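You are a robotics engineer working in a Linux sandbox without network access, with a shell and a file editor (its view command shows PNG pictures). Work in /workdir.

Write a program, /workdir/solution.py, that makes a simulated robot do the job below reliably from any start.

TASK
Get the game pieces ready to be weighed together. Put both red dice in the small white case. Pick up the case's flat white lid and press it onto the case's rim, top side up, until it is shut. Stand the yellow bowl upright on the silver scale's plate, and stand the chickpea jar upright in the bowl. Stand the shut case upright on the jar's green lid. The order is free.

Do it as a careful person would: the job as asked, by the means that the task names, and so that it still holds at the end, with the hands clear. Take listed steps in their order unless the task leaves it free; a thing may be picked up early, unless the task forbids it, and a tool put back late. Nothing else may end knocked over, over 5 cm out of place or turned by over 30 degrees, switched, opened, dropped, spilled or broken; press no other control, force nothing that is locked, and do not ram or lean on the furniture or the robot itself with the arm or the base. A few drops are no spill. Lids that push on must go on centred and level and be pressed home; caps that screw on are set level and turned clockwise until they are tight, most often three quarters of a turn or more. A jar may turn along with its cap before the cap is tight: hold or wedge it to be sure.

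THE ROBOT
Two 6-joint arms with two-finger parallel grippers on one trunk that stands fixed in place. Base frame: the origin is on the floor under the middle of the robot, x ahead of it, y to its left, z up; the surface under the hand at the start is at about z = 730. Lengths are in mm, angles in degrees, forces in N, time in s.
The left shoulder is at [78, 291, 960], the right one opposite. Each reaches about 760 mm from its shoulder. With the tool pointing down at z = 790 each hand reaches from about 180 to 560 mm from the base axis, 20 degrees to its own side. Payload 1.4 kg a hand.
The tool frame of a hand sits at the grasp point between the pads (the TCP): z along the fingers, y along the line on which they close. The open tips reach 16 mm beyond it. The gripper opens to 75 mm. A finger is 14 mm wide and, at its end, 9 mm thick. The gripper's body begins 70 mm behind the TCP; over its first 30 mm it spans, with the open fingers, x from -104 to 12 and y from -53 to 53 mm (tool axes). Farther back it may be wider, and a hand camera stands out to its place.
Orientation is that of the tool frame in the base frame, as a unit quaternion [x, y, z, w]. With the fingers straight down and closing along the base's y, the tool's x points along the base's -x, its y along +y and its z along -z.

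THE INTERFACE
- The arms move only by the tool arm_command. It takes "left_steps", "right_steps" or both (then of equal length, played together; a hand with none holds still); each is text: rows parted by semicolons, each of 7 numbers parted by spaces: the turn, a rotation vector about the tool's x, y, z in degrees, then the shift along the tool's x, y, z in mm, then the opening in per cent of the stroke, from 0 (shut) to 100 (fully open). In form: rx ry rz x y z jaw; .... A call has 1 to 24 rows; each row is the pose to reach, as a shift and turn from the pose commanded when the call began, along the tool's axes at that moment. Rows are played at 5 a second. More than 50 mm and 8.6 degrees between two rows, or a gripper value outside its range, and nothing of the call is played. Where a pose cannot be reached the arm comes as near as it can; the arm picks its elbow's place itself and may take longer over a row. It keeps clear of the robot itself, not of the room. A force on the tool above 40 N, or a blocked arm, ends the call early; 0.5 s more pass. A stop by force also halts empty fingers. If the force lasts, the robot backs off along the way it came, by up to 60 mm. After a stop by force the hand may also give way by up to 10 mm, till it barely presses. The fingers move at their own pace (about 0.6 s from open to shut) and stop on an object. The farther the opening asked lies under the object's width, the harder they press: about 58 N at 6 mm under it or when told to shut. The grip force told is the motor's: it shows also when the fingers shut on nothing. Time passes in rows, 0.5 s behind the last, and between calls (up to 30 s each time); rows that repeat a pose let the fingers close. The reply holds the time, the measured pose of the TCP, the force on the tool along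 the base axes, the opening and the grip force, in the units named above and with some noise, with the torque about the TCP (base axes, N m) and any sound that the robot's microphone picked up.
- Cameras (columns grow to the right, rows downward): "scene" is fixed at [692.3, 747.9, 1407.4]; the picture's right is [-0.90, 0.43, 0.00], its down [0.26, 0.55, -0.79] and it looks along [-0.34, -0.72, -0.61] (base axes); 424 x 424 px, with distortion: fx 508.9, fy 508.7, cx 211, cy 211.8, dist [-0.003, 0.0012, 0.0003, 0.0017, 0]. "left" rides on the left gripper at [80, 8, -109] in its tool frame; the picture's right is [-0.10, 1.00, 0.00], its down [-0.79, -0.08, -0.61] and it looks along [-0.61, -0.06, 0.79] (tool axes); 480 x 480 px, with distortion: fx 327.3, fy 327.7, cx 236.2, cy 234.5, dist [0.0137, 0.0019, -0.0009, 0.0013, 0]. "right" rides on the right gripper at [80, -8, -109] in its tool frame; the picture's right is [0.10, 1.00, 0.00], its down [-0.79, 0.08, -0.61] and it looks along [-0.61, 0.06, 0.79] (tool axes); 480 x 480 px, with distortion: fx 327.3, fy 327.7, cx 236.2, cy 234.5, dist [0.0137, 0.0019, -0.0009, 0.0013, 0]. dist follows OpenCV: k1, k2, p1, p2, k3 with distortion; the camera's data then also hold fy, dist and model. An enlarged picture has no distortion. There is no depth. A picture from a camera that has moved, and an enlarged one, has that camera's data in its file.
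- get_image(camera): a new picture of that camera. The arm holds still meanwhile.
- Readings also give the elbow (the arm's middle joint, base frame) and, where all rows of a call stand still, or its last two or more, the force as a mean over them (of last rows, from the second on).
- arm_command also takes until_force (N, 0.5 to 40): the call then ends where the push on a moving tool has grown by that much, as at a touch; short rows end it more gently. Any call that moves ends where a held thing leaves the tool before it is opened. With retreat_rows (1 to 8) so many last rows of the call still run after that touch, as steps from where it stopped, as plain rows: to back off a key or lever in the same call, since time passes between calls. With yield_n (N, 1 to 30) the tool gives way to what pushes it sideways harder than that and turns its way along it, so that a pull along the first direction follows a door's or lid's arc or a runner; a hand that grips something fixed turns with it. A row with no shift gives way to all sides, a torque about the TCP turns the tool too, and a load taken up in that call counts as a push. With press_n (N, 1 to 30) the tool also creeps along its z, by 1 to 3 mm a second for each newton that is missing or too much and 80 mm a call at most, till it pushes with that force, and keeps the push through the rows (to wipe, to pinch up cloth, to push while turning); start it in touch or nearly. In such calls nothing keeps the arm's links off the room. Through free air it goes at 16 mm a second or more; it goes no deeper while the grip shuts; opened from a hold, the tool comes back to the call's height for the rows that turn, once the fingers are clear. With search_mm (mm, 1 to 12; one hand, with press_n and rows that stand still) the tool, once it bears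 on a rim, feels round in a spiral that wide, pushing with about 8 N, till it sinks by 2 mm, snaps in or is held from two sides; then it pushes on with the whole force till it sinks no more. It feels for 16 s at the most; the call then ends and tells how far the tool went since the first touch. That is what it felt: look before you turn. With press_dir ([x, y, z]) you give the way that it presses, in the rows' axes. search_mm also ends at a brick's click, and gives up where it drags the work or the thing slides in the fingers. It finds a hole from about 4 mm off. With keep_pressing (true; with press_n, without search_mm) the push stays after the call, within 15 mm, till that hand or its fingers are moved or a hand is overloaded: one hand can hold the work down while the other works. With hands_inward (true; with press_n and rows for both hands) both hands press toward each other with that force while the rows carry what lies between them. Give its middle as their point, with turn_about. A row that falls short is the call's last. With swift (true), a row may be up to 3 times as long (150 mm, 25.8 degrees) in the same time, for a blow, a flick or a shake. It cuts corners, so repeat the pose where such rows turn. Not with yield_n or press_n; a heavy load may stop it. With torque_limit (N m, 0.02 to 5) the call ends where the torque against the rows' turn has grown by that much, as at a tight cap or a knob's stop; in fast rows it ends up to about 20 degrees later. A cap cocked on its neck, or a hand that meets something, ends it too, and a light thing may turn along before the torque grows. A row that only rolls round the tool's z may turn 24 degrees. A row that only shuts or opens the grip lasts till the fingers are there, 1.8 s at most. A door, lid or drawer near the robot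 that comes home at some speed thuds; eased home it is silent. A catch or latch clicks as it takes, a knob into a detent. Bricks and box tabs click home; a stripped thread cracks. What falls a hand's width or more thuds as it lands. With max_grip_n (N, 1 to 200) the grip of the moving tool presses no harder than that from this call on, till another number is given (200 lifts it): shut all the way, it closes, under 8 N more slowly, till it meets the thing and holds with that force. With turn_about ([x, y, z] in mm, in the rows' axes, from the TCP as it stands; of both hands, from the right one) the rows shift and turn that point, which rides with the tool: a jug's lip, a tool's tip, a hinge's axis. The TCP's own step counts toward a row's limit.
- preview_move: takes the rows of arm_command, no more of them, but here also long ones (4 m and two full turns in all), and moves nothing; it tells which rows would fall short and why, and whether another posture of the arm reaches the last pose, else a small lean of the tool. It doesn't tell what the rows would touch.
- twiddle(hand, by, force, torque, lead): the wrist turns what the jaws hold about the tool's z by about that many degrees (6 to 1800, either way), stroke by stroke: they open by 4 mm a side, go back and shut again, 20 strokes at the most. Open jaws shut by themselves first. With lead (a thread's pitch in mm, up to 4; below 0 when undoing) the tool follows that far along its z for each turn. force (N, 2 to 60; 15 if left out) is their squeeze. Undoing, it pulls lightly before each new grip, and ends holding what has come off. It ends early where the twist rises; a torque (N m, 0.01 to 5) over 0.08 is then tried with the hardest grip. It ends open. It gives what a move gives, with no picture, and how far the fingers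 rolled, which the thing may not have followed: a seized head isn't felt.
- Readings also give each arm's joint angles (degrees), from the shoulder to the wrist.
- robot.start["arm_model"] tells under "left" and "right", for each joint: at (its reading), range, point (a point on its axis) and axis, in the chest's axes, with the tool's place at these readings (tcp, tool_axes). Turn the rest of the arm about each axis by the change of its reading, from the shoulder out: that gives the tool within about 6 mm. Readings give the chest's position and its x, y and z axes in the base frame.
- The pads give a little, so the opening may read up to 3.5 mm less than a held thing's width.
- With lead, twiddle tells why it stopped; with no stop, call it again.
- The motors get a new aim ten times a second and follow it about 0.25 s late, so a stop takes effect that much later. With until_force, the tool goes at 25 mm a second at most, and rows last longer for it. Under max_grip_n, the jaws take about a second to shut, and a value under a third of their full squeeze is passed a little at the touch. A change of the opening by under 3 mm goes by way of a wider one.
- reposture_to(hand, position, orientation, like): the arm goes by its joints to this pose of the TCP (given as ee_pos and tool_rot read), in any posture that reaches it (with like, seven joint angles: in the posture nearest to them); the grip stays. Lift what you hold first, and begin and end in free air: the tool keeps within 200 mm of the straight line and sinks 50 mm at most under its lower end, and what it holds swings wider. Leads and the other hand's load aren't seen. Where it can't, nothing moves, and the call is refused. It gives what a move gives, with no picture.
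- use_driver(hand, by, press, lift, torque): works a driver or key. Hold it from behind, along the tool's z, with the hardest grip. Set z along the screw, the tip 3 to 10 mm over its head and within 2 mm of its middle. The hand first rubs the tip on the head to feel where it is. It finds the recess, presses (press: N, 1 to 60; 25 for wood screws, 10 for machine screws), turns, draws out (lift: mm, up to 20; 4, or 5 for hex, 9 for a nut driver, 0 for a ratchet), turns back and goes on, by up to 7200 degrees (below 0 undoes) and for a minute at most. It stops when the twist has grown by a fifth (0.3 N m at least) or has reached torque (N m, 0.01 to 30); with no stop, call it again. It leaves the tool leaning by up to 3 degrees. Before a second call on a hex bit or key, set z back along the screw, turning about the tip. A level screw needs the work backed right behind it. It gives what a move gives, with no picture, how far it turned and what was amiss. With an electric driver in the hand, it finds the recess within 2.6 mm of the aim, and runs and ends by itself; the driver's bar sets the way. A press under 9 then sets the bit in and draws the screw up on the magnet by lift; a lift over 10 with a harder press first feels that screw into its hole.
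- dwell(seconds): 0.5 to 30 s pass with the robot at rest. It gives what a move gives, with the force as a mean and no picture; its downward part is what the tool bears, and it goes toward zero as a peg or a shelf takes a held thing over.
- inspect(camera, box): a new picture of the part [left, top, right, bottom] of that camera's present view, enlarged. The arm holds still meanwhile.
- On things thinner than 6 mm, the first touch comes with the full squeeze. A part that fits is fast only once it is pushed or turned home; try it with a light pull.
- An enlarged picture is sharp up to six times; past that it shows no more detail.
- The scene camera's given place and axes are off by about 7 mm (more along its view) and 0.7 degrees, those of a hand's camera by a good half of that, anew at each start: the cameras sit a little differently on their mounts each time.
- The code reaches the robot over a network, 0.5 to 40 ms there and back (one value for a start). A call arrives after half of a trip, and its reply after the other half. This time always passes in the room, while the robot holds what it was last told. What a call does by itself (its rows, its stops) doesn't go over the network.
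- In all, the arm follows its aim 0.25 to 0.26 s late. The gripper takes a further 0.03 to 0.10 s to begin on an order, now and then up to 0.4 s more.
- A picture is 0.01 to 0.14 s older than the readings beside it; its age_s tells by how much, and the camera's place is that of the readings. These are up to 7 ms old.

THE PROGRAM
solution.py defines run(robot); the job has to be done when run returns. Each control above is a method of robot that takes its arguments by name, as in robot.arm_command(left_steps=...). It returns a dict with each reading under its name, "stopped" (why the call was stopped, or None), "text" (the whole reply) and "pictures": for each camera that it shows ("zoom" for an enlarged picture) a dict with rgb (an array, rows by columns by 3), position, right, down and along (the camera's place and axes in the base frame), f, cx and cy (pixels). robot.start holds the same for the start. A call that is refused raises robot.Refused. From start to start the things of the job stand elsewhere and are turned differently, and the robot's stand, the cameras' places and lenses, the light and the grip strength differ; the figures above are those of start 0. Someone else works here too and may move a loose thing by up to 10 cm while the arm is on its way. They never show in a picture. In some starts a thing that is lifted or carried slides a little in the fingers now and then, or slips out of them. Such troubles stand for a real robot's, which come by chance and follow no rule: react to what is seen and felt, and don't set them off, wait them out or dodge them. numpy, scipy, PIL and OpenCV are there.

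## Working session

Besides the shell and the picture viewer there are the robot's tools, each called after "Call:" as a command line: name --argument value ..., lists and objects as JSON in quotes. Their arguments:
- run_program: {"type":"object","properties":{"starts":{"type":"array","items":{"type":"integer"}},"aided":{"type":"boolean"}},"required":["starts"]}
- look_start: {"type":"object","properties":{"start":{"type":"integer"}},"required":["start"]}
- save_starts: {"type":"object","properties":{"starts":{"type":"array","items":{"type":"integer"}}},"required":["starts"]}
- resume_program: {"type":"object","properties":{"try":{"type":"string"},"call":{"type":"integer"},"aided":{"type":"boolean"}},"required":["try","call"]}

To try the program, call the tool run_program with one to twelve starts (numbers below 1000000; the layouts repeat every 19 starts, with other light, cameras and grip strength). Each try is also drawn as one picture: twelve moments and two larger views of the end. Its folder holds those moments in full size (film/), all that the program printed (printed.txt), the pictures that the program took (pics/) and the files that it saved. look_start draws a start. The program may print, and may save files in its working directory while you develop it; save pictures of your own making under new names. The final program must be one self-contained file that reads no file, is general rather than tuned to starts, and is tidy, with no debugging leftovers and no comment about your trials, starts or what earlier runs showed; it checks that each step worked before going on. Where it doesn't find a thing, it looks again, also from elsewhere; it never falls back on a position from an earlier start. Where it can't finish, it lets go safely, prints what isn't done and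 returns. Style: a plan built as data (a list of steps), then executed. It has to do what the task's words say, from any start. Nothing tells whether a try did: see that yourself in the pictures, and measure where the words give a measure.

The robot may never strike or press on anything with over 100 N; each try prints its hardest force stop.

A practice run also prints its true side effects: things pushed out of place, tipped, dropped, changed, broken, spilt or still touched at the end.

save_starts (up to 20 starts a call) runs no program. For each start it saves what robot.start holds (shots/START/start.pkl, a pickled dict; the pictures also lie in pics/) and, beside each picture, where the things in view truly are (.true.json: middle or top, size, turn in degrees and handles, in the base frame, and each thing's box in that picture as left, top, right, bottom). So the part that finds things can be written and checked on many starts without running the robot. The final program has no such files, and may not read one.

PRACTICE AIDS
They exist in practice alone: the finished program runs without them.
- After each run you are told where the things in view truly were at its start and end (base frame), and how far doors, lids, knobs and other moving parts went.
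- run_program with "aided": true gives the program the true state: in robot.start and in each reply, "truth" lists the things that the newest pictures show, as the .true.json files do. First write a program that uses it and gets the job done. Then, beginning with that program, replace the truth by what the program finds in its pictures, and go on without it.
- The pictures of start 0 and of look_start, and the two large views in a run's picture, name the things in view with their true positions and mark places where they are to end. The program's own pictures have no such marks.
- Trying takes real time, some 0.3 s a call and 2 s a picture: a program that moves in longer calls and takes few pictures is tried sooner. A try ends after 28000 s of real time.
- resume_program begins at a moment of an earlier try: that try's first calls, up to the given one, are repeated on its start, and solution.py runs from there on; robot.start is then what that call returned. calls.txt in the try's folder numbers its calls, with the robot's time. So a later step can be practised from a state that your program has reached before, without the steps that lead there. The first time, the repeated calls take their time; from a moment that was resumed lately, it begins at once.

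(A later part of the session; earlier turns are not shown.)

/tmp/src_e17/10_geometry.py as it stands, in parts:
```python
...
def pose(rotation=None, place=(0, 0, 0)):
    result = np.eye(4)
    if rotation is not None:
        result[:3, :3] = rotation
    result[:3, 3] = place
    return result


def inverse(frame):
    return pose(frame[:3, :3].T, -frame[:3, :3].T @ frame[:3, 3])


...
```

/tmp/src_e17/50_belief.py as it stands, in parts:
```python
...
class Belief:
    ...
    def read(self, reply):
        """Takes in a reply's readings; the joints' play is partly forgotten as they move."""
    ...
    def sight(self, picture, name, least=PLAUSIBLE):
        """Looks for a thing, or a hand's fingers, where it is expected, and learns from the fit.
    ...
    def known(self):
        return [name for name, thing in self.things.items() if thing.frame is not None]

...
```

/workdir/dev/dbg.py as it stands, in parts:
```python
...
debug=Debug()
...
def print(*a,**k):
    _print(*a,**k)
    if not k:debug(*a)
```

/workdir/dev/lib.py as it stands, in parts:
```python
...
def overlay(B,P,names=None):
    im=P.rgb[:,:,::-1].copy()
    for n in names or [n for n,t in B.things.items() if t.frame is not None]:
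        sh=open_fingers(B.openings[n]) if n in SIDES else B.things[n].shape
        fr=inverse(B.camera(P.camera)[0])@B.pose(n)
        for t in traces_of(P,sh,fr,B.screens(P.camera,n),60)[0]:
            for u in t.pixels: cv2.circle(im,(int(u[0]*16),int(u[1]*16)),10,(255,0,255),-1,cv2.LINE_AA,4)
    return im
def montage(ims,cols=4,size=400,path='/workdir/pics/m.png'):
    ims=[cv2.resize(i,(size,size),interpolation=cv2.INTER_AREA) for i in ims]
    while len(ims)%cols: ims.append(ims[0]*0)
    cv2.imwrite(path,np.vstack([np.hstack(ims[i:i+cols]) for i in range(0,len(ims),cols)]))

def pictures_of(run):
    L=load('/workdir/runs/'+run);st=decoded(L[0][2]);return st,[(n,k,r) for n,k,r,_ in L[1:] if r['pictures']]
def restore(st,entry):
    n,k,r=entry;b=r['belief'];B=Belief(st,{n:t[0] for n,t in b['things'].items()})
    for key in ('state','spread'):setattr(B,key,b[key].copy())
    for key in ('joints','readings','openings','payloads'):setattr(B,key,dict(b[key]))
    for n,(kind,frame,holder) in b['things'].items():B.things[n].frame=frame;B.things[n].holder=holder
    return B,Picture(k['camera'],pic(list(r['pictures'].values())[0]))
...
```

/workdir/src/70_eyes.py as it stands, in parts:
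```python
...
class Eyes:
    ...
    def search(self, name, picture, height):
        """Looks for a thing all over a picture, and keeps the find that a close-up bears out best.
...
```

```bash
cd /workdir; sed -n '/^press the lid/,/^stand the jar/p' runs/034_start167/debug.txt | cut -c1-170 | head -120
```

```text
press the lid onto the case
pick lid left [507.7 -17.6 748.3 -27.1   0.   22.    0. ]
   #40 l lid+0.97/1.0/2 scale+0.69/0.6/1
   #41 l lid+0.71/1.0/0
   #42 l lid+0.88/1.0/1
   #43 l lid+0.75/1.0/1
  at grasp [-0.8  0.5  1.5 -0.1 -0.1  0.3] [-9.3  4.8  0.9]
   bear 2 1.5 [ 3.7 -0.2  5.2] []
   touch -2.5
  width 57.2
   #44 l lid+0.71/1.0/1 scale+0.60/0.4/1
   #45 l lid+0.63/1.0/1
   #46 l bowl+0.91/0.5/0 case+0.91/1.0/2 lid+0.74/1.0/0 scale+0.77/0.8/1
   #47 l case+0.92/1.0/1 lid+0.68/1.0/0
   #48 l bowl+0.88/0.5/0 case+0.73/0.6/2 lid+0.75/1.0/0 scale+0.74/0.6/1
   #49 l case+0.78/0.6/3 lid+0.64/1.0/0
   #50 s case+0.73/0.7/1 lid+0.80/0.3/1
   #51 l bowl+0.92/0.4/1 case+0.78/0.6/1 lid+0.70/1.0/0 scale+0.77/0.5/0
   #52 l case+0.78/0.6/2 lid+0.69/1.0/0
   lower 5 [-0.3  0.4 -7.3  0.   0.   0. ] [ 5.4 -5.6  6.1]
   bear 6 5.1 [-3.5  1.9 15.2] []
   rocked 6.3 [0. 0. 0.]
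   #53 l bowl+0.88/0.5/0 case+0.87/0.6/1 lid+0.70/0.9/12 scale+0.75/0.5/1
   #54 l case+0.76/0.6/2 lid+0.70/1.0/4
   #55 s case+0.66/0.6/1 lid+0.82/0.3/1
   #56 l bowl+0.92/0.4/1 case+0.82/0.6/3 lid+0.71/0.9/1 scale+0.75/0.5/1
   #57 l case+0.82/0.6/1 lid+0.74/0.9/1
   lower 7 [-0.8  0.1 -2.7  0.2  0.2 -0.2] [-4.6  3.   2.6]
   bear 6 6.8 [ 0.2 -0.9 14.4] []
   rocked 2.2 [-0.9  0.6  0. ]
   #58 l bowl+0.88/0.5/0 case+0.79/0.6/2 lid-0.35/0.9/-1 scale+0.77/0.5/1
   #59 l case+0.78/0.6/2 lid+0.51/0.9/3
   #60 s case+0.68/0.7/2
   #61 l bowl+0.88/0.4/1 case+0.82/0.6/1 lid+0.63/0.9/12 scale+0.76/0.5/1
   #62 l case+0.71/0.6/0 lid+0.78/0.9/8
   lower 6 [ 0.5 -0.4 -2.7  0.1 -0.1  0.2] [ 5.  -4.4  5.2]
   bear 8 6.8 [-2.9  2.4 16.1] []
   rocked 2.9 [-1.6  0.9  0. ]
   #63 l case+0.82/0.6/3 lid+0.56/0.9/4 scale+0.87/0.2/4
   #64 l case+0.78/0.5/2 lid+0.56/0.9/1
   #65 s case+0.73/0.6/1
   #66 l case+0.60/0.3/3 lid+0.62/0.9/4
   #67 l case+0.68/0.5/2 lid+0.64/0.9/3
   lower 7 [-0.2 -0.3  1.5  0.1  0.2 -0. ] [ 2.1 -0.8 -0.9]
   bear 10 6.8 [-2.   1.8 16.7] []
   rocked 9.0 [-2.4  1.5  0. ]
   #68 l case+0.64/0.3/2 lid+0.62/1.0/1
   #69 l case+0.74/0.2/3 lid+0.61/1.0/2
   #70 s case-0.47/0.6/-1 (again)+0.67/0.6/3
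   #71 l lid+0.61/1.0/1
   #72 l lid+0.56/1.0/1
   lower 5 [ 0.5 -1.1 -0.6  1.5  1.3  0. ] [-12.6  12.3  -4.3]
   bear 9 12.9 [-1.9 -0.4 13.6] []
   rocked 15.4 [-3.3  2.   0. ]
   #73 l bowl+0.81/0.5/1 case-0.47/0.7/-1 lid-0.49/1.0/-1 scale+0.70/0.5/0
   #73 l case+0.57/0.6/11 lid-0.49/1.0/-1
   #73 l scale+0.72/0.5/1 bowl+0.79/0.5/1 case-0.36/0.7/-1 lid-0.49/1.0/-1
   #73 l bowl+0.79/0.5/6 case-0.43/0.7/-1 lid-0.48/1.0/-1 scale+0.72/0.5/1
   #73 l case-0.29/0.9/-1 bowl+0.79/0.5/6 lid-0.48/1.0/-1 scale+0.72/0.5/1
   #73 l scale+0.88/0.5/6 bowl+0.74/0.5/3 case-0.36/0.7/-1 lid-0.49/1.0/-1
   #74 l case-0.39/0.7/-1 (again)-0.73/0.7/-1 lid-0.45/1.0/-1 (again)+0.67/1.0/13
  trouble: a pose is out of reach
   #75 s bowl+0.89/0.5/2 jar+0.94/1.0/1 case-0.35/0.5/-1 scale+0.98/0.9/1
   #76 s 
   #77 s case+0.82/0.5/15
found case scene [412.2 -43.  730. ] 
press the lid onto the case
  trouble: a pose is out of reach
   #78 s bowl+0.86/0.6/1 jar+0.94/1.0/1 case+0.58/0.7/2 lid+0.64/0.4/0 scale+0.98/0.9/1
press the lid onto the case
  trouble: a pose is out of reach
   #79 s bowl+0.81/0.7/1 jar+0.95/1.0/1 case+0.74/1.0/4 lid+0.89/0.4/2 scale+0.97/0.9/1
press the lid onto the case
  trouble: a pose is out of reach
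   #80 s bowl+0.90/0.7/0 jar+0.95/1.0/1 case+0.58/1.0/3 lid+0.75/0.3/1 scale+0.97/0.9/0
press the lid onto the case
   #81 l lid+0.87/0.9/1
   #82 l lid+0.86/0.9/3
   lower 6 [ 3.1 -1.3  1.3 -0.2 -0.6 -0. ] [-3.1  0.3  1. ]
   bear 3 5.3 [ 0.3 -0.9  5. ] []
  trouble: the lid can't get there as it is held
   #83 s bowl+0.85/1.0/3 jar+0.94/1.0/1 case+0.87/1.0/3 lid-0.11/0.5/-1 scale+0.96/0.9/0
   #84 s lid-0.23/0.5/-1 (again)-0.19/0.5/-1
   #85 s lid-0.30/0.5/-1 (again)-0.19/0.5/-1
press the lid onto the case
pick lid left [382.1 -29.6 747.5  30.2  -0.   30.    0. ]
   #86 l lid+0.91/0.9/2
   #87 l lid+0.85/0.9/2
   #88 l lid+0.89/1.0/2
   #89 l lid+0.77/1.0/0
  at grasp [0.7 1.  0.5 0.2 0.1 0. ] [-0.8  0.7  1.5]
   bear 2 1.5 [0.  1.  5.2] []
   touch -1.6
  width 0.0
  trouble: the lid is not where it was
   #90 s bowl+0.69/1.0/1 jar+0.95/1.0/2 case+0.57/0.6/1 scale+0.96/0.9/0
   #91 l 
   #92 l search lid-0.40/0.5/-1
   #93 l search lid-0.36/1.0/-1
   #94 s bowl+0.69/1.0/1 jar+0.95/1.0/2 case+0.57/0.6/1 scale+0.95/0.9/0
   #95 s lid+0.87/0.9/11
found lid scene [394.7 112.5 730. ] 
stand the bowl on the scale
pick bowl right [394.9  23.4 776.8   6.8 -16.9 -11.9   1.8]
  trouble: a pose is out of reach
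  trouble: a pose is out of reach
   #96 s bowl+0.86/1.0/3 jar+0.95/1.0/1 case+0.87/1.0/3 lid+0.74/1.0/0 scale+0.95/0.9/0
stand the bowl on the scale
pick bowl right [394.9  23.4 776.8   6.9 -16.9 -11.9   1.8]
   #97 r bowl+0.85/0.7/2 jar+0.56/0.5/3 case+0.87/1.0/7 lid+0.68/0.5/4 scale+0.92/0.6/3
   #98 r bowl+0.76/0.5/2 jar+0.58/0.3/1 case+0.92/0.9/6 scale+0.95/0.4/2
  at grasp [ 0.1 -0.3  0.4 -0.1  0.2  0.1] [-1.3 -1.1  1.5]
  width 5.1
   #99 r bowl+0.64/0.6/7 jar+0.69/0.3/1 case+0.87/1.0/4 scale+0.81/0.7/2
   #100 r bowl+0.72/0.5/0 jar+0.76/0.6/1 scale+0.85/0.7/3
   #101 s bowl+0.87/0.8/10 scale+0.80/0.9/2
   #102 r bowl+0.71/0.5/2 jar+0.68/0.3/2 scale+0.58/0.7/3
   lower 8 [-0.6 -0.1 -0.5 -0.   0.1 -0.1] [-7.8 -3.2 -0.2]
   bear 2 2.1 [-5.1 -1.3  3.3] []
   #103 r bowl+0.91/0.4/1 scale+0.81/0.7/2
```

```bash
cd /workdir; cat src/60_arm.py src/75_grips.py
```

```text
# ---------------------------------------------------------------- moving an arm

FULL_OPENING = 75.0
SLANT = tool_pose([0, 0, 0], 0, 60)[:3, :3]
CLEAR_HEIGHT, SHOULDER_RADIUS = 1000.0, 105.0
RAISED_CHANGES = sorted(itertools.product([30, 60, *range(0, -200, -15)], [0, 10, 20, 30, 45]),
                        key=lambda change: abs(change[0]) + 8 * change[1])
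SOUNDS = ("snap", "pop")          # the lid going on, and coming off
BEARING = 4.0            # N upward on the tool that friction alone does not give


class Trouble(Exception):
    """A move, a grip or a look did not go as planned."""


class Blocked(Trouble):
    """A step can't be done as things stand now."""


class Missing(Blocked):
    """A thing is to be seen from nowhere."""


class Room:
    """The table, the robot's beam and the things as obstacles for one hand and what it holds."""

    def __init__(self, belief, opening, load=None, skip=()):
        self.points, self.margins = hand_skin(opening)
        if load is not None:
            shape, frame = load
            carried = apply(frame, np.vstack([edge.points[::3] for edge in shape.edges]))
            self.points = np.vstack([self.points, carried])
            self.margins = np.r_[self.margins, np.zeros(len(carried))]
        self.things = [(inverse(belief.pose(name)), thing.shape) for name, thing in belief.things.items()
                       if thing.frame is not None and not thing.holder and name not in skip]

    def clearance(self, points, margins):
        """How far some points keep from the things, beyond their margins."""
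        least, margins = np.inf, np.broadcast_to(margins, len(points))
        for view, shape in self.things:
            local = apply(view, points)
            near = (np.hypot(local[:, 0], local[:, 1]) < shape.radius + 45) & (local[:, 2] < shape.height + 45)
            if near.any():
                for planes in shape.hulls:
                    outside = (local[near] @ planes[:, :3].T + planes[:, 3]).max(1)
                    least = min(least, (outside - margins[near]).min())
        return least

    def gap(self, hand, slack=0.0):
        """The least gap left at this pose of the hand; the table's and the beam's count for `slack` more."""
        points = apply(hand, self.points)
        return min((points[:, 2] - TABLE - self.margins).min() + slack, beam_gap(points) + slack,
                   self.clearance(points, self.margins))


class Arm:
    """Brings one tool to true poses. `aim` is the pose last commanded, in the motors' own terms."""

    def __init__(self, robot, belief, side):
        self.robot, self.belief, self.side, self.chain = robot, belief, side, belief.chains[side]
        self.aim, self.opening, self.force = belief.readings[side], FULL_OPENING, np.zeros(3)
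        self.load, self.heard = None, []

    def pose(self):
        return self.belief.pose(self.side)

    def width(self):
        return self.belief.openings[self.side]

    def holds(self, width):
        return abs(self.width() - width) < 5 and self.width() > 1.0

    def room(self, skip=()):
        load = None
        if self.load:
            load = self.belief.things[self.load].shape, inverse(self.pose()) @ self.belief.pose(self.load)
        return Room(self.belief, self.width(), load, skip)

    def polar(self, frame):
        """A pose as reach, bearing, height, yaw off the bearing, and lean."""
        offset = frame[:3, 3] - self.chain.points[0]
        bearing, yaw = heading(offset), heading(frame[:3, 1]) - 90
        lean = unturn(turn(-UP * yaw) @ frame[:3, :3] @ SLANT.T)
        return np.r_[np.hypot(*offset[:2]), bearing, frame[2, 3], wrapped(yaw - bearing), lean]

    def framed(self, polar):
        reach, bearing, height, yaw = polar[:4]
        place = self.chain.points[0] + turn(UP * bearing) @ [reach, 0, 0]
        return pose(turn(UP * (bearing + yaw)) @ turn(polar[4:]) @ SLANT, [place[0], place[1], height])

    def leant(self, frame, angle):
        """The pose made less steep in the plane of the arm."""
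        return nudged(frame, np.r_[0, 0, 0, turn(UP * heading(frame[:3, 3] - self.chain.points[0])) @ [0, -angle, 0]])

    def allows(self, joints, bend):
        """Whether the robot takes these angles with the elbow bent by so many degrees, and other margins alike."""
        if joints is None or not bend < joints[2] < 160 or self.chain.room(joints) < bend / 4:
            return False
        outline = apply(self.chain.pose(joints), HAND_OUTLINE)
        shoulder_gap = np.linalg.norm(outline - self.chain.points[0], axis=1).min() - SHOULDER_RADIUS
        return min(beam_gap(outline) - BEAM_MARGIN, shoulder_gap) > bend / 4

    def reaches(self, frame, bend=28):
        """Whether the tool gets to a true pose."""
        joints = self.chain.solve(shifted(frame, -self.belief.footings[self.side][:3] @ self.belief.state))
        return joints is not None and self.allows(joints - self.belief.part((self.side, "offset")), bend)

    def eased(self, aim):
        """An aim made just so much less steep as the wrist's range and a safely bent elbow demand.

        Near a straight elbow the joints' friction reads as a large force on the tool.
        """
        for angle in np.r_[np.arange(0, 4, 0.25), np.arange(4, 30, 0.75)]:
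            joints = self.chain.solve(self.leant(aim, angle))
            if joints is not None and joints[2] > max(32 - 2 * angle, 24) and joints[3] < self.chain.range[3, 1] - 1:
                return self.leant(aim, angle)
        return aim

    def awkwardness(self, frame):
        reach, _, _, yaw = self.polar(frame)[:4]
        return (yaw / 22) ** 2 + (max(0, reach - 420) / 40) ** 2 / 2 + (max(0, 260 - reach) / 30) ** 2

    def can_place(self, frame, rise, room, bend):
        above = shifted(frame, UP * rise * bend / 36)
        return self.reaches(frame, bend) and self.reaches(above, bend) and room.gap(frame, 10) > 5

    def between(self, start, end, step):
        """Poses from one to another that swing round the shoulder and keep a carried thing level."""
        first, last = self.polar(start), self.polar(end)
        change = last - first
        length = norm([change[0], np.radians(change[1]) * max(first[0], last[0]), change[2]])
        angle = abs(change[1] + change[3]) + norm(change[4:])
        count = int(max(length / step, angle / min(7.5, step / 4))) + 1
        return [self.framed(first + change * k / count) for k in range(1, count + 1)]

    def play(self, aims):
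        way = [self.aim]
        for aim in aims:
            last, twist = way[-1], twist_between(way[-1], self.eased(aim))
            count = int(norm(twist[3:]) / 8) + 1
            way += [nudged(last, twist * k / count) for k in range(1, count + 1)]
        for first in range(1, len(way), 24):
            part = way[first:first + 24]
            steps = [inverse(self.aim) @ aim for aim in part]
            rows = [(*unturn(step[:3, :3]), *step[:3, 3], 100 * self.opening / FULL_OPENING) for step in steps]
            text = ";".join(" ".join(f"{value:.2f}" for value in row) for row in rows)
            reply = self.robot.arm_command(**{self.side + "_steps": text})
            self.belief.read(reply)
            self.aim, self.force = part[-1], np.array(reply[self.side + "_ft_force"])
            sounds = [sound for sound in SOUNDS if sound in str(reply.get("heard"))]
            self.heard += sounds
            debug.heard(reply)
            if reply["stopped"] or "out of reach" in reply["text"]:
                self.aim = self.belief.readings[self.side]
                raise Trouble(reply["stopped"] or "a pose is out of reach")
            if "pop" in sounds:
                raise Trouble("the lid popped off")

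    def nudge(self, twist, step=8, rests=1):
        count = int(max(norm(twist[:3]) / step, norm(twist[3:]) / min(7.5, step / 2))) + 1
        aims = [nudged(self.aim, twist * k / count) for k in range(1, count + 1)]
        self.play(aims + aims[-1:] * rests)

    def miss(self, goal):
        """The twist by which the reading has to change for the tool to be at a true pose."""
        return twist_between(self.belief.readings[self.side], self.belief.reading_for(self.side, goal))

    def borne(self, gap):
        """Whether something bears the tool; far above where it should, that takes a clearer force."""
        return self.force[2] > BEARING * (2 if gap > 8 else 1)

    def settle(self, goal, tolerance, step=8):
        """Corrects the aim until the tool rests within some mm of a pose; tells whether it does."""
        gain = 1.0
        for _ in range(9):
            miss = self.miss(goal)
            if norm(miss[:3] * [1, 1, 0.7]) < tolerance and norm(miss[3:]) < 0.4 + 0.4 * tolerance:
                return True
            if miss[2] < 0 and self.borne(-miss[2]):
                return False
            self.nudge(miss * gain, step)
            gain = 0.8
        return False

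    def grip(self, opening):
        rows = 2 + int(abs(opening - self.width()) / 25)
        self.opening = opening
        self.play([self.aim] * rows)

    def free(self, corners, room, lane):
        """Whether a way through true poses keeps 20 mm clear; for a lane at each end, nearly as clear as that end."""
        ends = [(end[:3, 3], room.gap(end) - 3) for end in (self.pose(), corners[-1])]
        stops = [self.belief.readings[self.side]] + [self.belief.reading_for(self.side, corner) for corner in corners]
        for start, end in zip(stops, stops[1:]):
            for aim in map(self.eased, self.between(start, end, 25)):
                joints = self.chain.solve(aim, stretch=True)
                frame = self.belief.hand_at(self.side, aim, joints)[0]
                wanted = min(20, *(gap + max(0, norm(frame[:3, 3] - place) - lane) / 5 for place, gap in ends))
                if room.gap(frame) < wanted or norm((aim - stops[0])[:3, 3]) > 30 and not self.allows(joints, 3):
                    return False
        return True

    def route(self, goal, room):
        """Corner poses of a free way to a pose: straight there, or else over the obstacles and round the beam."""
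        start = self.pose()
        heights = [None, *np.arange(max(start[2, 3], goal[2, 3]), 1130, 25)]
        for lane, wide, height in itertools.product((0, 90), (False, True), heights):
            first, last = ([self.off_beam(end)] if wide else [] for end in (start, goal))
            over = [] if height is None else [self.raised(end, height) for end in first + last or (start, goal)]
            corners = first + over + last + [goal]
            if self.free(corners, room, lane):
                return corners
        raise Blocked("there is no free way")

    def off_beam(self, frame):
        """The pose moved ahead so far that the hand can rise past the beam."""
        column = np.vstack([apply(frame, HAND_OUTLINE) + UP * height for height in (0, 40, 80)])
        ahead = next((ahead for ahead in range(0, 80, 10) if beam_gap(column + [ahead, 0, 0]) > 35), 80)
        return shifted(frame, [ahead, 0, 0])

    def raised(self, frame, height):
        """The pose at another height, drawn in, put out or less steep as far as the arm demands."""
        polar = self.polar(frame)
        polar[2] = height
        for reach, angle in RAISED_CHANGES:
            result = self.leant(self.framed(polar + reach * np.eye(7)[0]), angle)
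            if self.reaches(result, 32):
                return result
        return self.framed(polar)

    def follow(self, corners):
        """Passes through true poses in free air, keeping the lead that makes up for a load's weight."""
        lead = twist_between(self.belief.readings[self.side], self.aim) * (self.belief.payloads[self.side] > 0.1)
        aims = [self.aim]
        for corner in corners:
            aim = nudged(self.belief.reading_for(self.side, corner), lead)
            aims += self.between(aims[-1], aim, 28 if self.load else 45)
        self.play(aims[1:] + aims[-1:] * 2)

    def travel(self, goal):
        self.follow(self.route(goal, self.room()))

    def lower(self, goal):
        """Creeps down to a pose, correcting sideways, until it is there or something stops it."""
        gaps = [-self.miss(goal)[2]]
        while gaps[-1] > 0.7 and not self.borne(gaps[-1]) and len(gaps) < 25:
            if len(gaps) > 3 and gaps[-1] < 8 and gaps[-4] - gaps[-1] < 1.2:
                break
            step = 0.6 * self.miss(goal)
            step[2] = -np.clip(0.4 * gaps[-1], 2.5, 10)
            self.nudge(step, 4)
            gaps.append(-self.miss(goal)[2])
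        debug("   lower", len(gaps), self.miss(goal), self.force)

    def bear(self, force, sound=None):
        """Presses straight down, harder and harder, until a sound is heard or a force is reached; tells if it is."""
        start = self.belief.readings[self.side][2, 3]
        for _ in range(int(force / 2) + 6):
            if self.force[2] > force or sound in self.heard or self.belief.readings[self.side][2, 3] < start - 12:
                break
            aimed, lead = self.chain.solve(self.aim, True), self.chain.give(self.belief.joints[self.side], -2 * UP)
            self.nudge(twist_between(self.chain.pose(aimed), self.chain.pose(aimed + lead)), 5)
        debug("   bear", _, round(start - self.belief.readings[self.side][2, 3], 1), self.force, self.heard)
        return self.force[2] > force

    def relax(self):
        """Aims at the pose that the tool has, so that it springs nowhere when the fingers move."""
        self.nudge(twist_between(self.aim, self.belief.readings[self.side]), 10, 2)

    def lift_off(self):
        """Raises the fingertips just clear of what they touch."""
        self.relax()
        level = self.belief.readings[self.side]
        for _ in range(10):
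            miss = twist_between(self.belief.readings[self.side], level)
            if miss[2] < -0.7:
                return
            self.nudge(np.r_[0.6 * miss[:2], 2.5, 0.6 * miss[3:]])

    def rise(self):
        """Goes straight up over all that stands on the table."""
        start = self.off_beam(self.pose())
        if start[2, 3] < CLEAR_HEIGHT - 20:
            self.follow([start] + [self.raised(start, z) for z in np.linspace(start[2, 3], CLEAR_HEIGHT, 4)[1:]])
# ---------------------------------------------------------------- grips

# frame: the tool in the thing's axes; way: the direction of the approach in tool axes; depth: how
# far the tips pass the thing's top; width: what the shut fingers should read.
Grasp = namedtuple("Grasp", "frame way depth opening width cost")
PAD = np.array([-2.0, 0.0, 10.0])


def level_grasps(height, clearance, sides, pitches, spare, depth):
    """Grips with the fingers closing level; `sides` lists each azimuth with the width across it."""
    result = []
    for azimuth, width, cost in sides:
        for pitch in pitches:
            frame = tool_pose([0, 0, 0], azimuth, pitch)
            frame = shifted(frame, UP * height - apply(frame, PAD))
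            frame = shifted(frame, UP * max(0, clearance - apply(frame, FINGER[0])[:, 2].min()))
            result.append(Grasp(frame, UP, depth, min(width + spare, FULL_OPENING), width, cost + abs(90 - pitch) / 2))
    return result


def rim_grasps():
    """Grips on the bowl's wall, one finger inside, leaning along the rim by various angles."""
    result = []
    for azimuth in range(0, 360, 15):
        for flip in (0, 180):
            for lean in (0, 15, 30, 42, 50, 56):
                wall = pose(turn([-17, 0, 0]) @ turn([0, 0, flip]), [0, 63.0, 41.0])
                slope = tool_pose([0, 0, 0], 0, 90 - lean)
                frame = upright([0, 0, 0], azimuth) @ wall @ shifted(slope, -apply(slope, PAD))
                result.append(Grasp(frame, -slope[2, :3], 24, 42, 4, lean / 2))
    return result


STEEP, ANY_PITCH = (120, 110, 100, 90, 82, 74, 66, 58, 50), (110, 100, 90, 80, 70, 60, 50, 42, 35, 29, 23, 18)
LID_SIDES = [(0, 39, 0), (180, 39, 0), (90, 55, 8), (270, 55, 8)]
GRASPS = {
    "die": level_grasps(8, 5.5, [(a, 16, abs(wrapped(a, 90))) for a in range(0, 360, 15)], STEEP, 24, 15),
    "lid": level_grasps(4, 0.5, LID_SIDES, STEEP, 22, 10),
    "bowl": rim_grasps(),
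    "jar": level_grasps(104, 0, [(a, 57, 0) for a in range(0, 360, 15)], ANY_PITCH, 30, 38),
    # The pads must cover the lid's side at any pitch: their edges alone would wedge it off.
    "shut case": [grasp for pitch in ANY_PITCH[:-1]
                  for grasp in level_grasps(np.interp(pitch, [29, 60], [68, 58]), 0, LID_SIDES, [pitch], 24, 38)],
}
LYING_GRASPS = [grasp._replace(frame=inverse(LYING) @ shifted(grasp.frame, [103 - JAR_HEIGHT / 2, 0, 0]))
                for grasp in level_grasps(JAR_RADIUS, 0, [(0, 57, 0)], (130, 120, 110, 90, 75, 60, 45), 30, 45)
                + level_grasps(JAR_RADIUS, 0, [(180, 57, 0)], (90, 75, 60, 45), 30, 45)]


def backed(frame, way, distance):
    return frame @ pose(None, -distance * np.asarray(way))
```

```bash
cd /workdir/dev; cat > t_v.py <<'E'
from lib import *
run=sys.argv[1];st,P=pictures_of(run);ims=[]
for j in map(int,sys.argv[2].split(',')):
    B,p=restore(st,P[j]);names=[n for n in sys.argv[3].split(',') if n in B.known()]
    for n in names:B.sight(p,n)
    im=overlay(B,p,names) if names else p.rgb[:,:,::-1].copy();cv2.putText(im,str(j),(5,25),0,0.8,(0,0,255),2);ims.append(im)
montage(ims,size=int(sys.argv[4]) if len(sys.argv)>4 else 400)
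E
python3 t_v.py 034_start167 43,45,49,50,52,54,57,59,62,65,67,70,72,74,77,82 case,lid
```

```text
(no output)
```

View /workdir/pics/m.png

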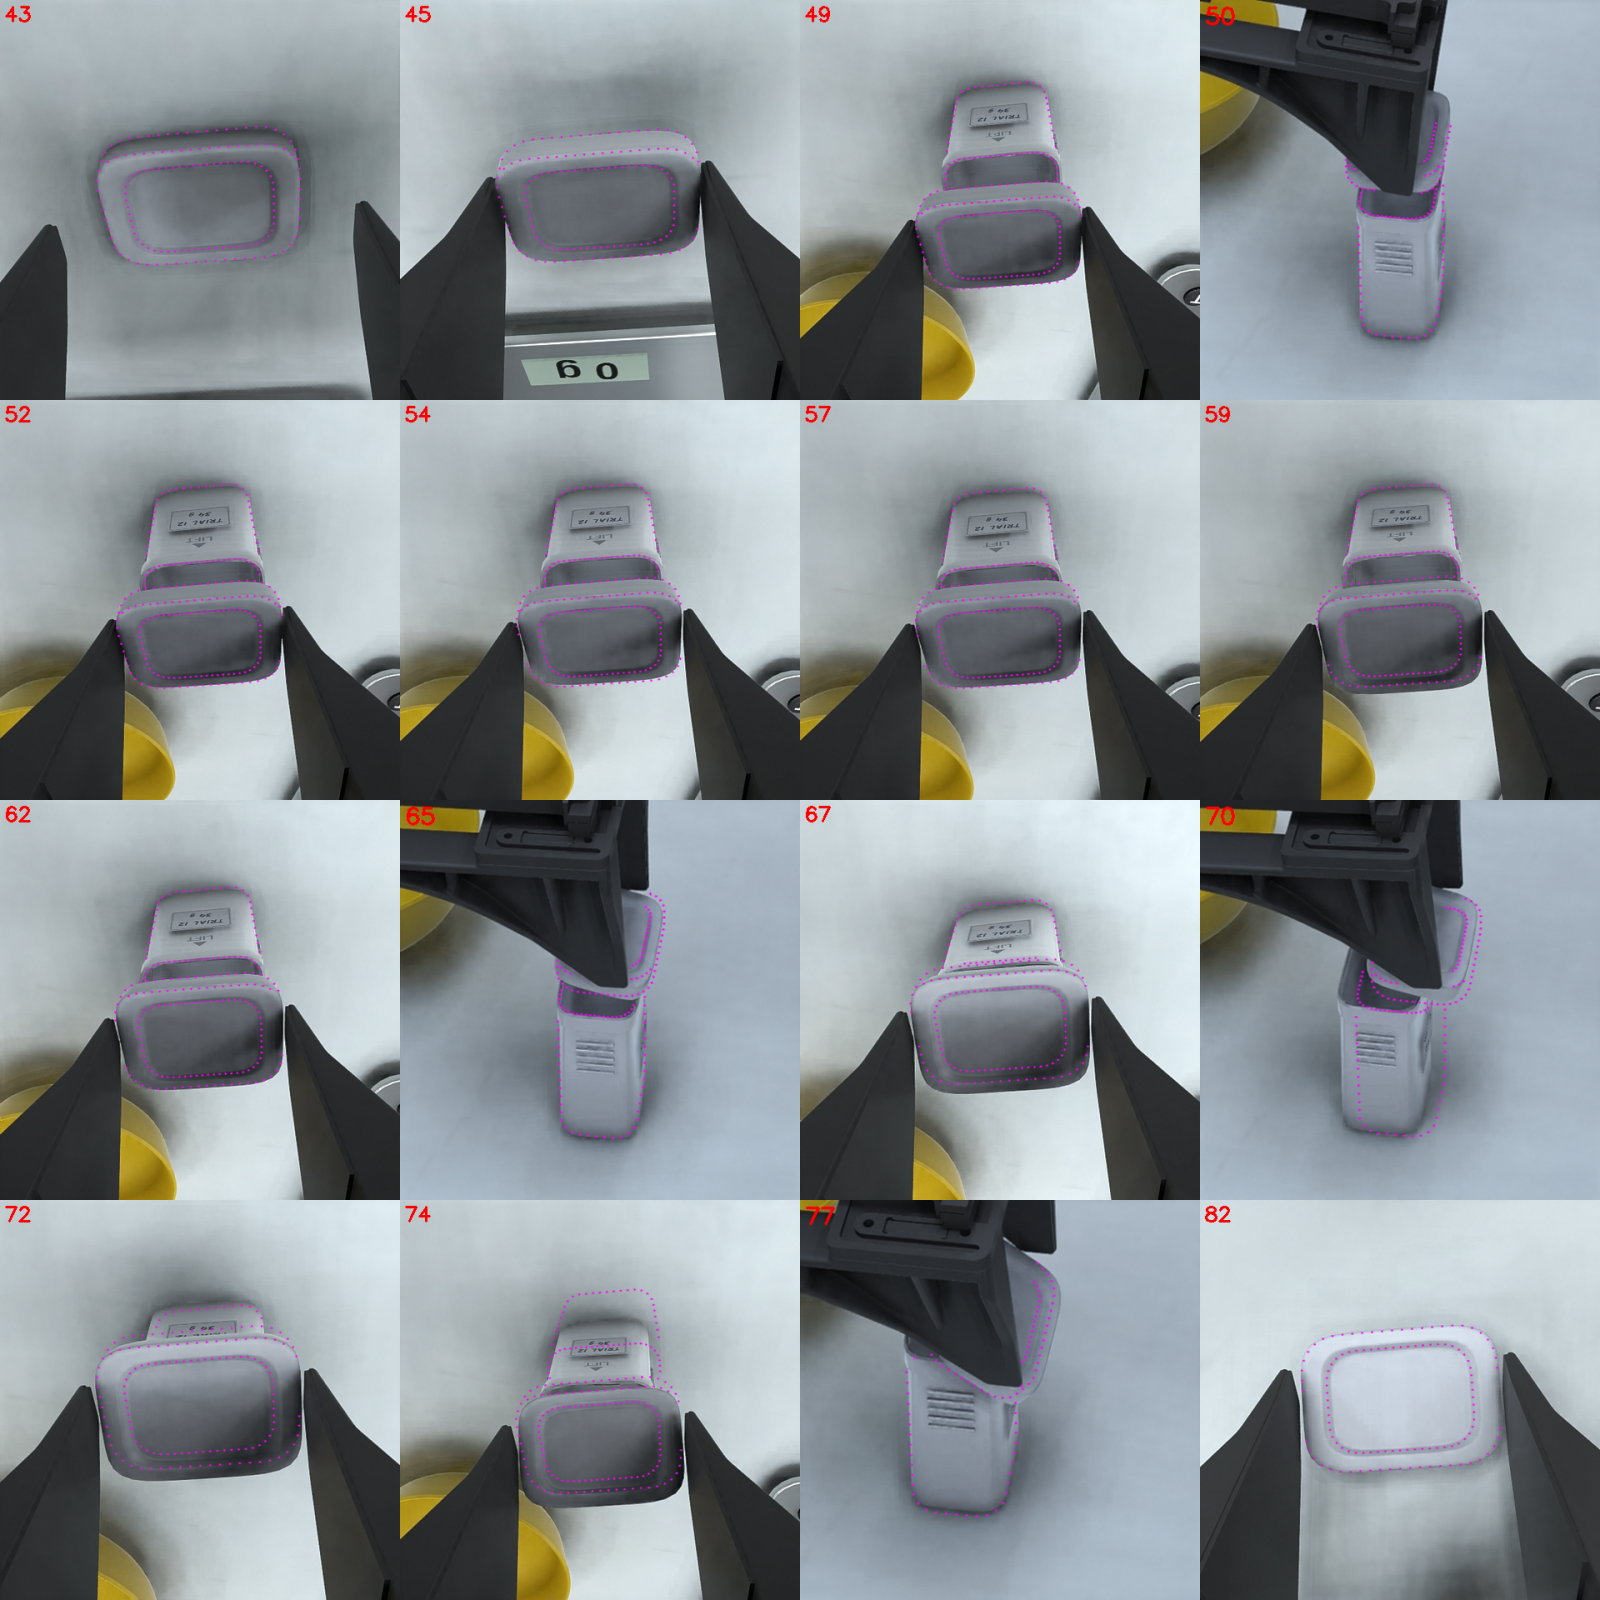

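```bash
cd /workdir/dev; cat > t_lid.py <<'E'
import glob,re,collections
R=collections.defaultdict(list)
for f in sorted(glob.glob('/workdir/runs/0[23]*/debug.txt')):
    t=open(f).read();run=f.split('/')[-2]
    if run[:3] in('028','029','030','024','022','023','026'):continue
    for m in re.finditer(r'pick lid (\w+) \[(.*?)\](.*?)(?=\npick |\Z)',t,re.S):
        w=re.search(r'width ([\d.]+)',m[3])
        if not w:continue
        rk=[float(x) for x in re.findall(r'rocked (-?[\d.]+)',m[3])]
        pol=m[2].split()
        R['wide' if float(w[1])>48 else 'narrow' if float(w[1])>30 else 'none'].append((run,int(run.split('start')[1])%19,len(rk),'snap' in m[3],rk,pol[3],pol[5]))
for k,v in R.items():
    print(k,len(v),collections.Counter(x[2] for x in v),'nosnap',sum(not x[3] for x in v),sorted(collections.Counter(x[1] for x in v).items()))
    for x in v:
        if x[2]!=1:print('   ',x)
E
python3 t_lid.py; grep -n -A14 "the case is not where it was" ../runs/034_start172/debug.txt | cut -c1-160;grep -n -B22 "the case is not where it was" ../runs/034_start172/debug.txt | cut -c1-160
```

```text
wide 41 Counter({1: 27, 2: 9, 5: 2, 0: 1, 4: 1, 7: 1}) nosnap 2 [(2, 5), (3, 5), (4, 4), (6, 5), (7, 4), (13, 6), (15, 5), (16, 3), (18, 4)]
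    ('020_start60', 3, 2, True, [-4.9, -0.3], '-26.8', '22.')
    ('021_start78', 2, 2, True, [-6.2, -0.9], '-9.4', '30.')
    ('021_start82', 6, 2, True, [-5.4, -0.2], '-10.9', '30.')
    ('021_start83', 7, 5, True, [-1.9, -1.4, -1.3, -1.2, -2.7], '-13.', '30.')
    ('027_start127', 13, 0, False, [], '-33.4', '14.')
    ('027_start127', 13, 2, True, [-0.3, 1.9], '-69.1', '6.')
    ('031_start135', 2, 4, True, [-0.8, -1.2, -0.5, -1.7], '-9.4', '30.')
    ('031_start136', 3, 2, True, [-5.5, -0.6], '-26.6', '22.')
    ('031_start137', 4, 2, True, [-3.9, -0.8], '-18.5', '22.')
    ('031_start140', 7, 2, True, [-0.5, 2.9], '-13.6', '30.')
    ('033_start158', 6, 2, True, [-5.7, -3.1], '-10.8', '30.')
    ('034_start167', 15, 5, False, [6.3, 2.2, 2.9, 9.0, 15.4], '-27.1', '22.')
    ('034_start170', 18, 7, True, [-4.4, 0.6, 0.5, -0.4, -1.6, -2.8, 0.1], '-27.1', '6.')
    ('034_start174', 3, 2, True, [0.6, -3.5], '-26.4', '22.')
narrow 54 Counter({1: 48, 2: 6}) nosnap 0 [(0, 5), (1, 6), (5, 5), (7, 1), (8, 5), (9, 6), (10, 6), (11, 5), (12, 5), (14, 4), (16, 2), (17, 4)]
    ('025_start103', 8, 2, True, [-0.5, 0.4], '-3.1', '30.')
    ('025_start104', 9, 2, True, [-0.6, 1.2], '-2.7', '22.')
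    ('025_start105', 10, 2, True, [3.8, 0.6], '44.8', '30.')
    ('027_start121', 7, 2, True, [4.6, -0.8], '-1.3', '14.')
    ('027_start124', 10, 2, True, [-0.4, 0.4], '44.4', '30.')
    ('033_start111', 16, 2, True, [3.8, -0.1], '3.3', '14.')
none 1 Counter({0: 1}) nosnap 1 [(15, 1)]
    ('034_start167', 15, 0, False, [], '30.2', '30.')
180:  trouble: the case is not where it was
181-  trouble: a pose is out of reach
182-   #90 s bowl+0.98/0.8/4 jar+0.83/1.0/3 scale+0.90/0.3/1
183-   #91 r bowl+0.65/0.6/2 jar+0.69/1.0/9 scale+0.62/0.6/3
184-   #92 r case+0.58/1.0/2
185-found case right [ 419.2 -216.6  730. ] 
186-stand the case on the jar
187-pick case right [360.6  13.8 800.2 -31.   -0.  -25.    0. ]
188-   #93 r jar+0.71/0.8/2 case-0.39/1.0/-1
189-   #93 r jar+0.79/0.7/3 case-0.37/1.0/-1 scale+0.63/0.5/4
190-   #93 r case-0.39/1.0/-1 jar+0.79/0.7/3 scale+0.63/0.5/4
191-   #94 r case+0.64/1.0/3
192-   #95 r bowl+0.62/0.4/1 jar+0.79/0.7/7 case+0.53/1.0/9 scale+0.71/0.4/3
193-  at grasp [-0.7 -0.2 -0.  -0.1  0.1 -0.1] [-1.2 -0.9  2.1]
194-  width 40.6
158-   #80 l bowl+0.70/0.9/0 jar+0.94/0.8/7 scale+0.80/0.8/2
159-  at grasp [-1.   0.8 -0.4 -0.   0.1  0.2] [-6.1  0.7  1.9]
160-  width 55.5
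161-   #81 l bowl+0.70/0.7/4 jar+0.71/0.7/1 scale+0.72/0.8/3
162-   #82 l bowl+0.94/0.5/2 jar+0.61/0.7/1
163-   #83 s bowl+0.83/0.7/1 jar+0.72/0.5/3
164-   #84 l bowl+0.96/0.3/1 jar+0.69/0.7/3
165-   lower 7 [-0.8  0.2 -7.4  0.2  0.6 -0.2] [ 3.2 -1.1  0. ]
166-   bear 3 7.7 [ 3.2 -0.9  5.6] []
167-   #85 l bowl+1.00/0.3/1 jar+0.84/0.8/1
168-   #86 s bowl+0.86/0.8/0 jar+0.66/0.9/2
169-  stands [-1.7  0.6  0.8] 0.7
170-   #87 s bowl+0.97/0.8/5 jar+0.76/0.9/3 case+0.73/1.0/1 scale+0.81/0.9/2
171-stand the case on the jar
172-pick case right [359.4  13.7 800.2 -30.6  -0.  -25.    0. ]
173-   #88 r jar+0.70/0.8/2 case-0.37/1.0/-1 scale+0.67/0.5/11
174-   #88 r case-0.38/1.0/-1 jar+0.70/0.8/2 scale+0.67/0.5/11
175-   #88 r jar+0.70/0.8/2 case-0.37/1.0/-1
176-   #88 r jar+0.74/0.8/4 bowl+0.50/0.5/7 case-0.39/1.0/-1 scale+0.73/0.5/6
177-   #88 r case-0.37/1.0/-1 jar+0.74/0.8/4 scale+0.55/0.5/7
178-   #88 r scale-0.64/0.5/-1 jar+0.74/0.8/4 case-0.38/1.0/-1
179-   #89 r case-0.35/1.0/-1 (again)-0.38/1.0/-1
180:  trouble: the case is not where it was
```

```bash
cd /workdir/dev; cat > t_lid2.py <<'E'
from lib import *
import re
rows=[]
for f in sorted(glob.glob('/workdir/runs/0[23]*/debug.txt')):
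    t=open(f).read();run=f.split('/')[-2]
    if run[:3] in('028','029','030','024','022','023','026') or not os.path.exists(f.replace('debug.txt','log.pkl')):continue
    P=None
    for m in re.finditer(r'pick lid (\w+) \[(.*?)\](.*?)(?=\npick |\Z)',t,re.S):
        w=re.search(r'width ([\d.]+)',m[3])
        if not w or float(w[1])<48:continue
        if P is None:st,P=pictures_of(run)
        out=[]
        for k in re.finditer(r'#(\d+) [^\n]*\n(?:   TRUTH[^\n]*\n)*   lower \d+ \[([^\]]*)\][^\n]*\n(?:  HEARD[^\n]*\n)*   bear (\d+) (-?[\d.]+) ([^\n]*)\n(?:   TRUTH[^\n]*\n)*   rocked (-?[\d.]+) \[([^\]]*)\]',m[3]):
            B,p=restore(st,P[int(k[1])]);h=B.pose(m[1]);ay=B.pose('case')[:3,1];s=np.sign(ay@h[:3,0])
            bias=np.array(k[7].split(),float)@ay*s
            loc=inverse(h)@B.pose('lid')
            out.append(f"{'S' if 'snap' in k[5] else 'x'}{float(k[6])*s:+.1f}(b{bias:+.1f} stop{float(k[2].split()[2]):+.0f} p{np.degrees(np.arctan2(loc[0,2],-loc[2,2])):.0f})")
        print(run[4:],m[1][0],m[2].split()[5],' '.join(out))
E
python3 t_lid2.py
```

```text
start40 l 30. S-1.7(b+0.0 stop+2 p0)
start44 l 30. S-0.5(b+0.0 stop+2 p1)
start51 l 14. S-0.1(b+0.0 stop+2 p-17)
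start53 l 22. S+1.5(b+0.0 stop+0 p-6)
start56 l 6. S+1.1(b+0.0 stop+1 p-24)
start60 l 22. x-4.9(b+0.0 stop-4 p-7) S-0.3(b-0.7 stop-0 p-7)
start78 l 30. x-6.2(b+0.0 stop-4 p1) S-0.9(b-0.7 stop-0 p1)
start79 l 22. S+0.0(b+0.0 stop-0 p-7)
start80 l 22. S+3.7(b+0.0 stop-2 p-8)
start82 l 30. x-5.4(b+0.0 stop-1 p0) S-0.2(b-0.7 stop+0 p1)
start83 l 30. x-1.9(b+0.0 stop-3 p1) x-1.4(b-0.7 stop-2 p1) x-1.3(b-0.7 stop-1 p1) x-1.2(b-0.7 stop-0 p1) S-2.7(b+0.0 stop-2 p1)
start102 l 30. S-1.4(b+0.0 stop-4 p-0)
start108 l 14. S-1.6(b+0.0 stop-1 p-16)
start110 l 22. S+1.9(b+0.0 stop-3 p-8)
start118 l 22. S-0.4(b+0.0 stop+0 p-6)
start120 l 30. S-0.2(b+0.0 stop+0 p1)
start127 l 14. 
start127 l 6. x-0.3(b+0.0 stop-2 p-24) S+1.9(b-0.1 stop-1 p-25)
start129 l 22. S+0.3(b+0.0 stop+0 p-8)
start130 l 30. S+0.4(b+0.0 stop-1 p0)
start132 l 6. S+1.6(b+0.0 stop+2 p-22)
start135 l 30. x-0.8(b+0.0 stop-2 p1) x-1.2(b-0.2 stop-2 p1) x-0.5(b-0.7 stop-2 p1) S-1.7(b-0.8 stop+2 p1)
start136 l 22. x-5.5(b+0.0 stop-2 p-8) S-0.6(b-1.1 stop+1 p-8)
start137 l 22. x-3.9(b+0.0 stop-2 p-8) S-0.8(b-1.1 stop+0 p-7)
start139 l 30. S-1.3(b+0.0 stop+1 p1)
start140 l 30. x-0.5(b+0.0 stop-4 p-0) S+2.9(b-0.2 stop-3 p-0)
start146 l 14. S+0.2(b+0.0 stop-0 p-17)
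start148 l 22. S+0.6(b+0.0 stop-1 p-8)
start151 l 6. S-4.1(b+0.0 stop-1 p-21)
start149 l 30. S-2.1(b+0.0 stop-4 p0)
start154 l 30. S-1.3(b+0.0 stop-0 p1)
start155 l 22. S-0.7(b+0.0 stop+1 p-7)
start156 l 22. S+0.5(b+0.0 stop-0 p-8)
start158 l 30. x-5.7(b+0.0 stop-2 p0) S-3.1(b-1.1 stop-4 p0)
start159 l 30. S-1.7(b+0.0 stop-0 p1)
start165 l 14. S-1.9(b+0.0 stop-1 p-15)
start167 l 22. x+6.3(b+0.0 stop-7 p-7) x+2.2(b+1.1 stop-3 p-6) x+2.9(b+1.8 stop-3 p-1) x+9.0(b+2.8 stop+2 p3) x+15.4(b+3.9 stop-1 p4)
start168 l 30. S+1.1(b+0.0 stop-1 p-0)
start170 l 6. x-4.4(b+0.0 stop-0 p-24) x+0.6(b-1.1 stop-2 p-25) x+0.5(b-0.9 stop-2 p-25) x-0.4(b-0.7 stop-1 p-22) x-1.6(b+0.3 stop-1 p-26) x-2.8(b-2.6 stop-2 p-27) S+0.1(b-2.4 stop-0 p-27)
start173 l 30. S-0.2(b+0.0 stop-1 p1)
start174 l 22. x+0.6(b+0.0 stop-2 p-8) S-3.5(b+0.2 stop-7 p-2)
```

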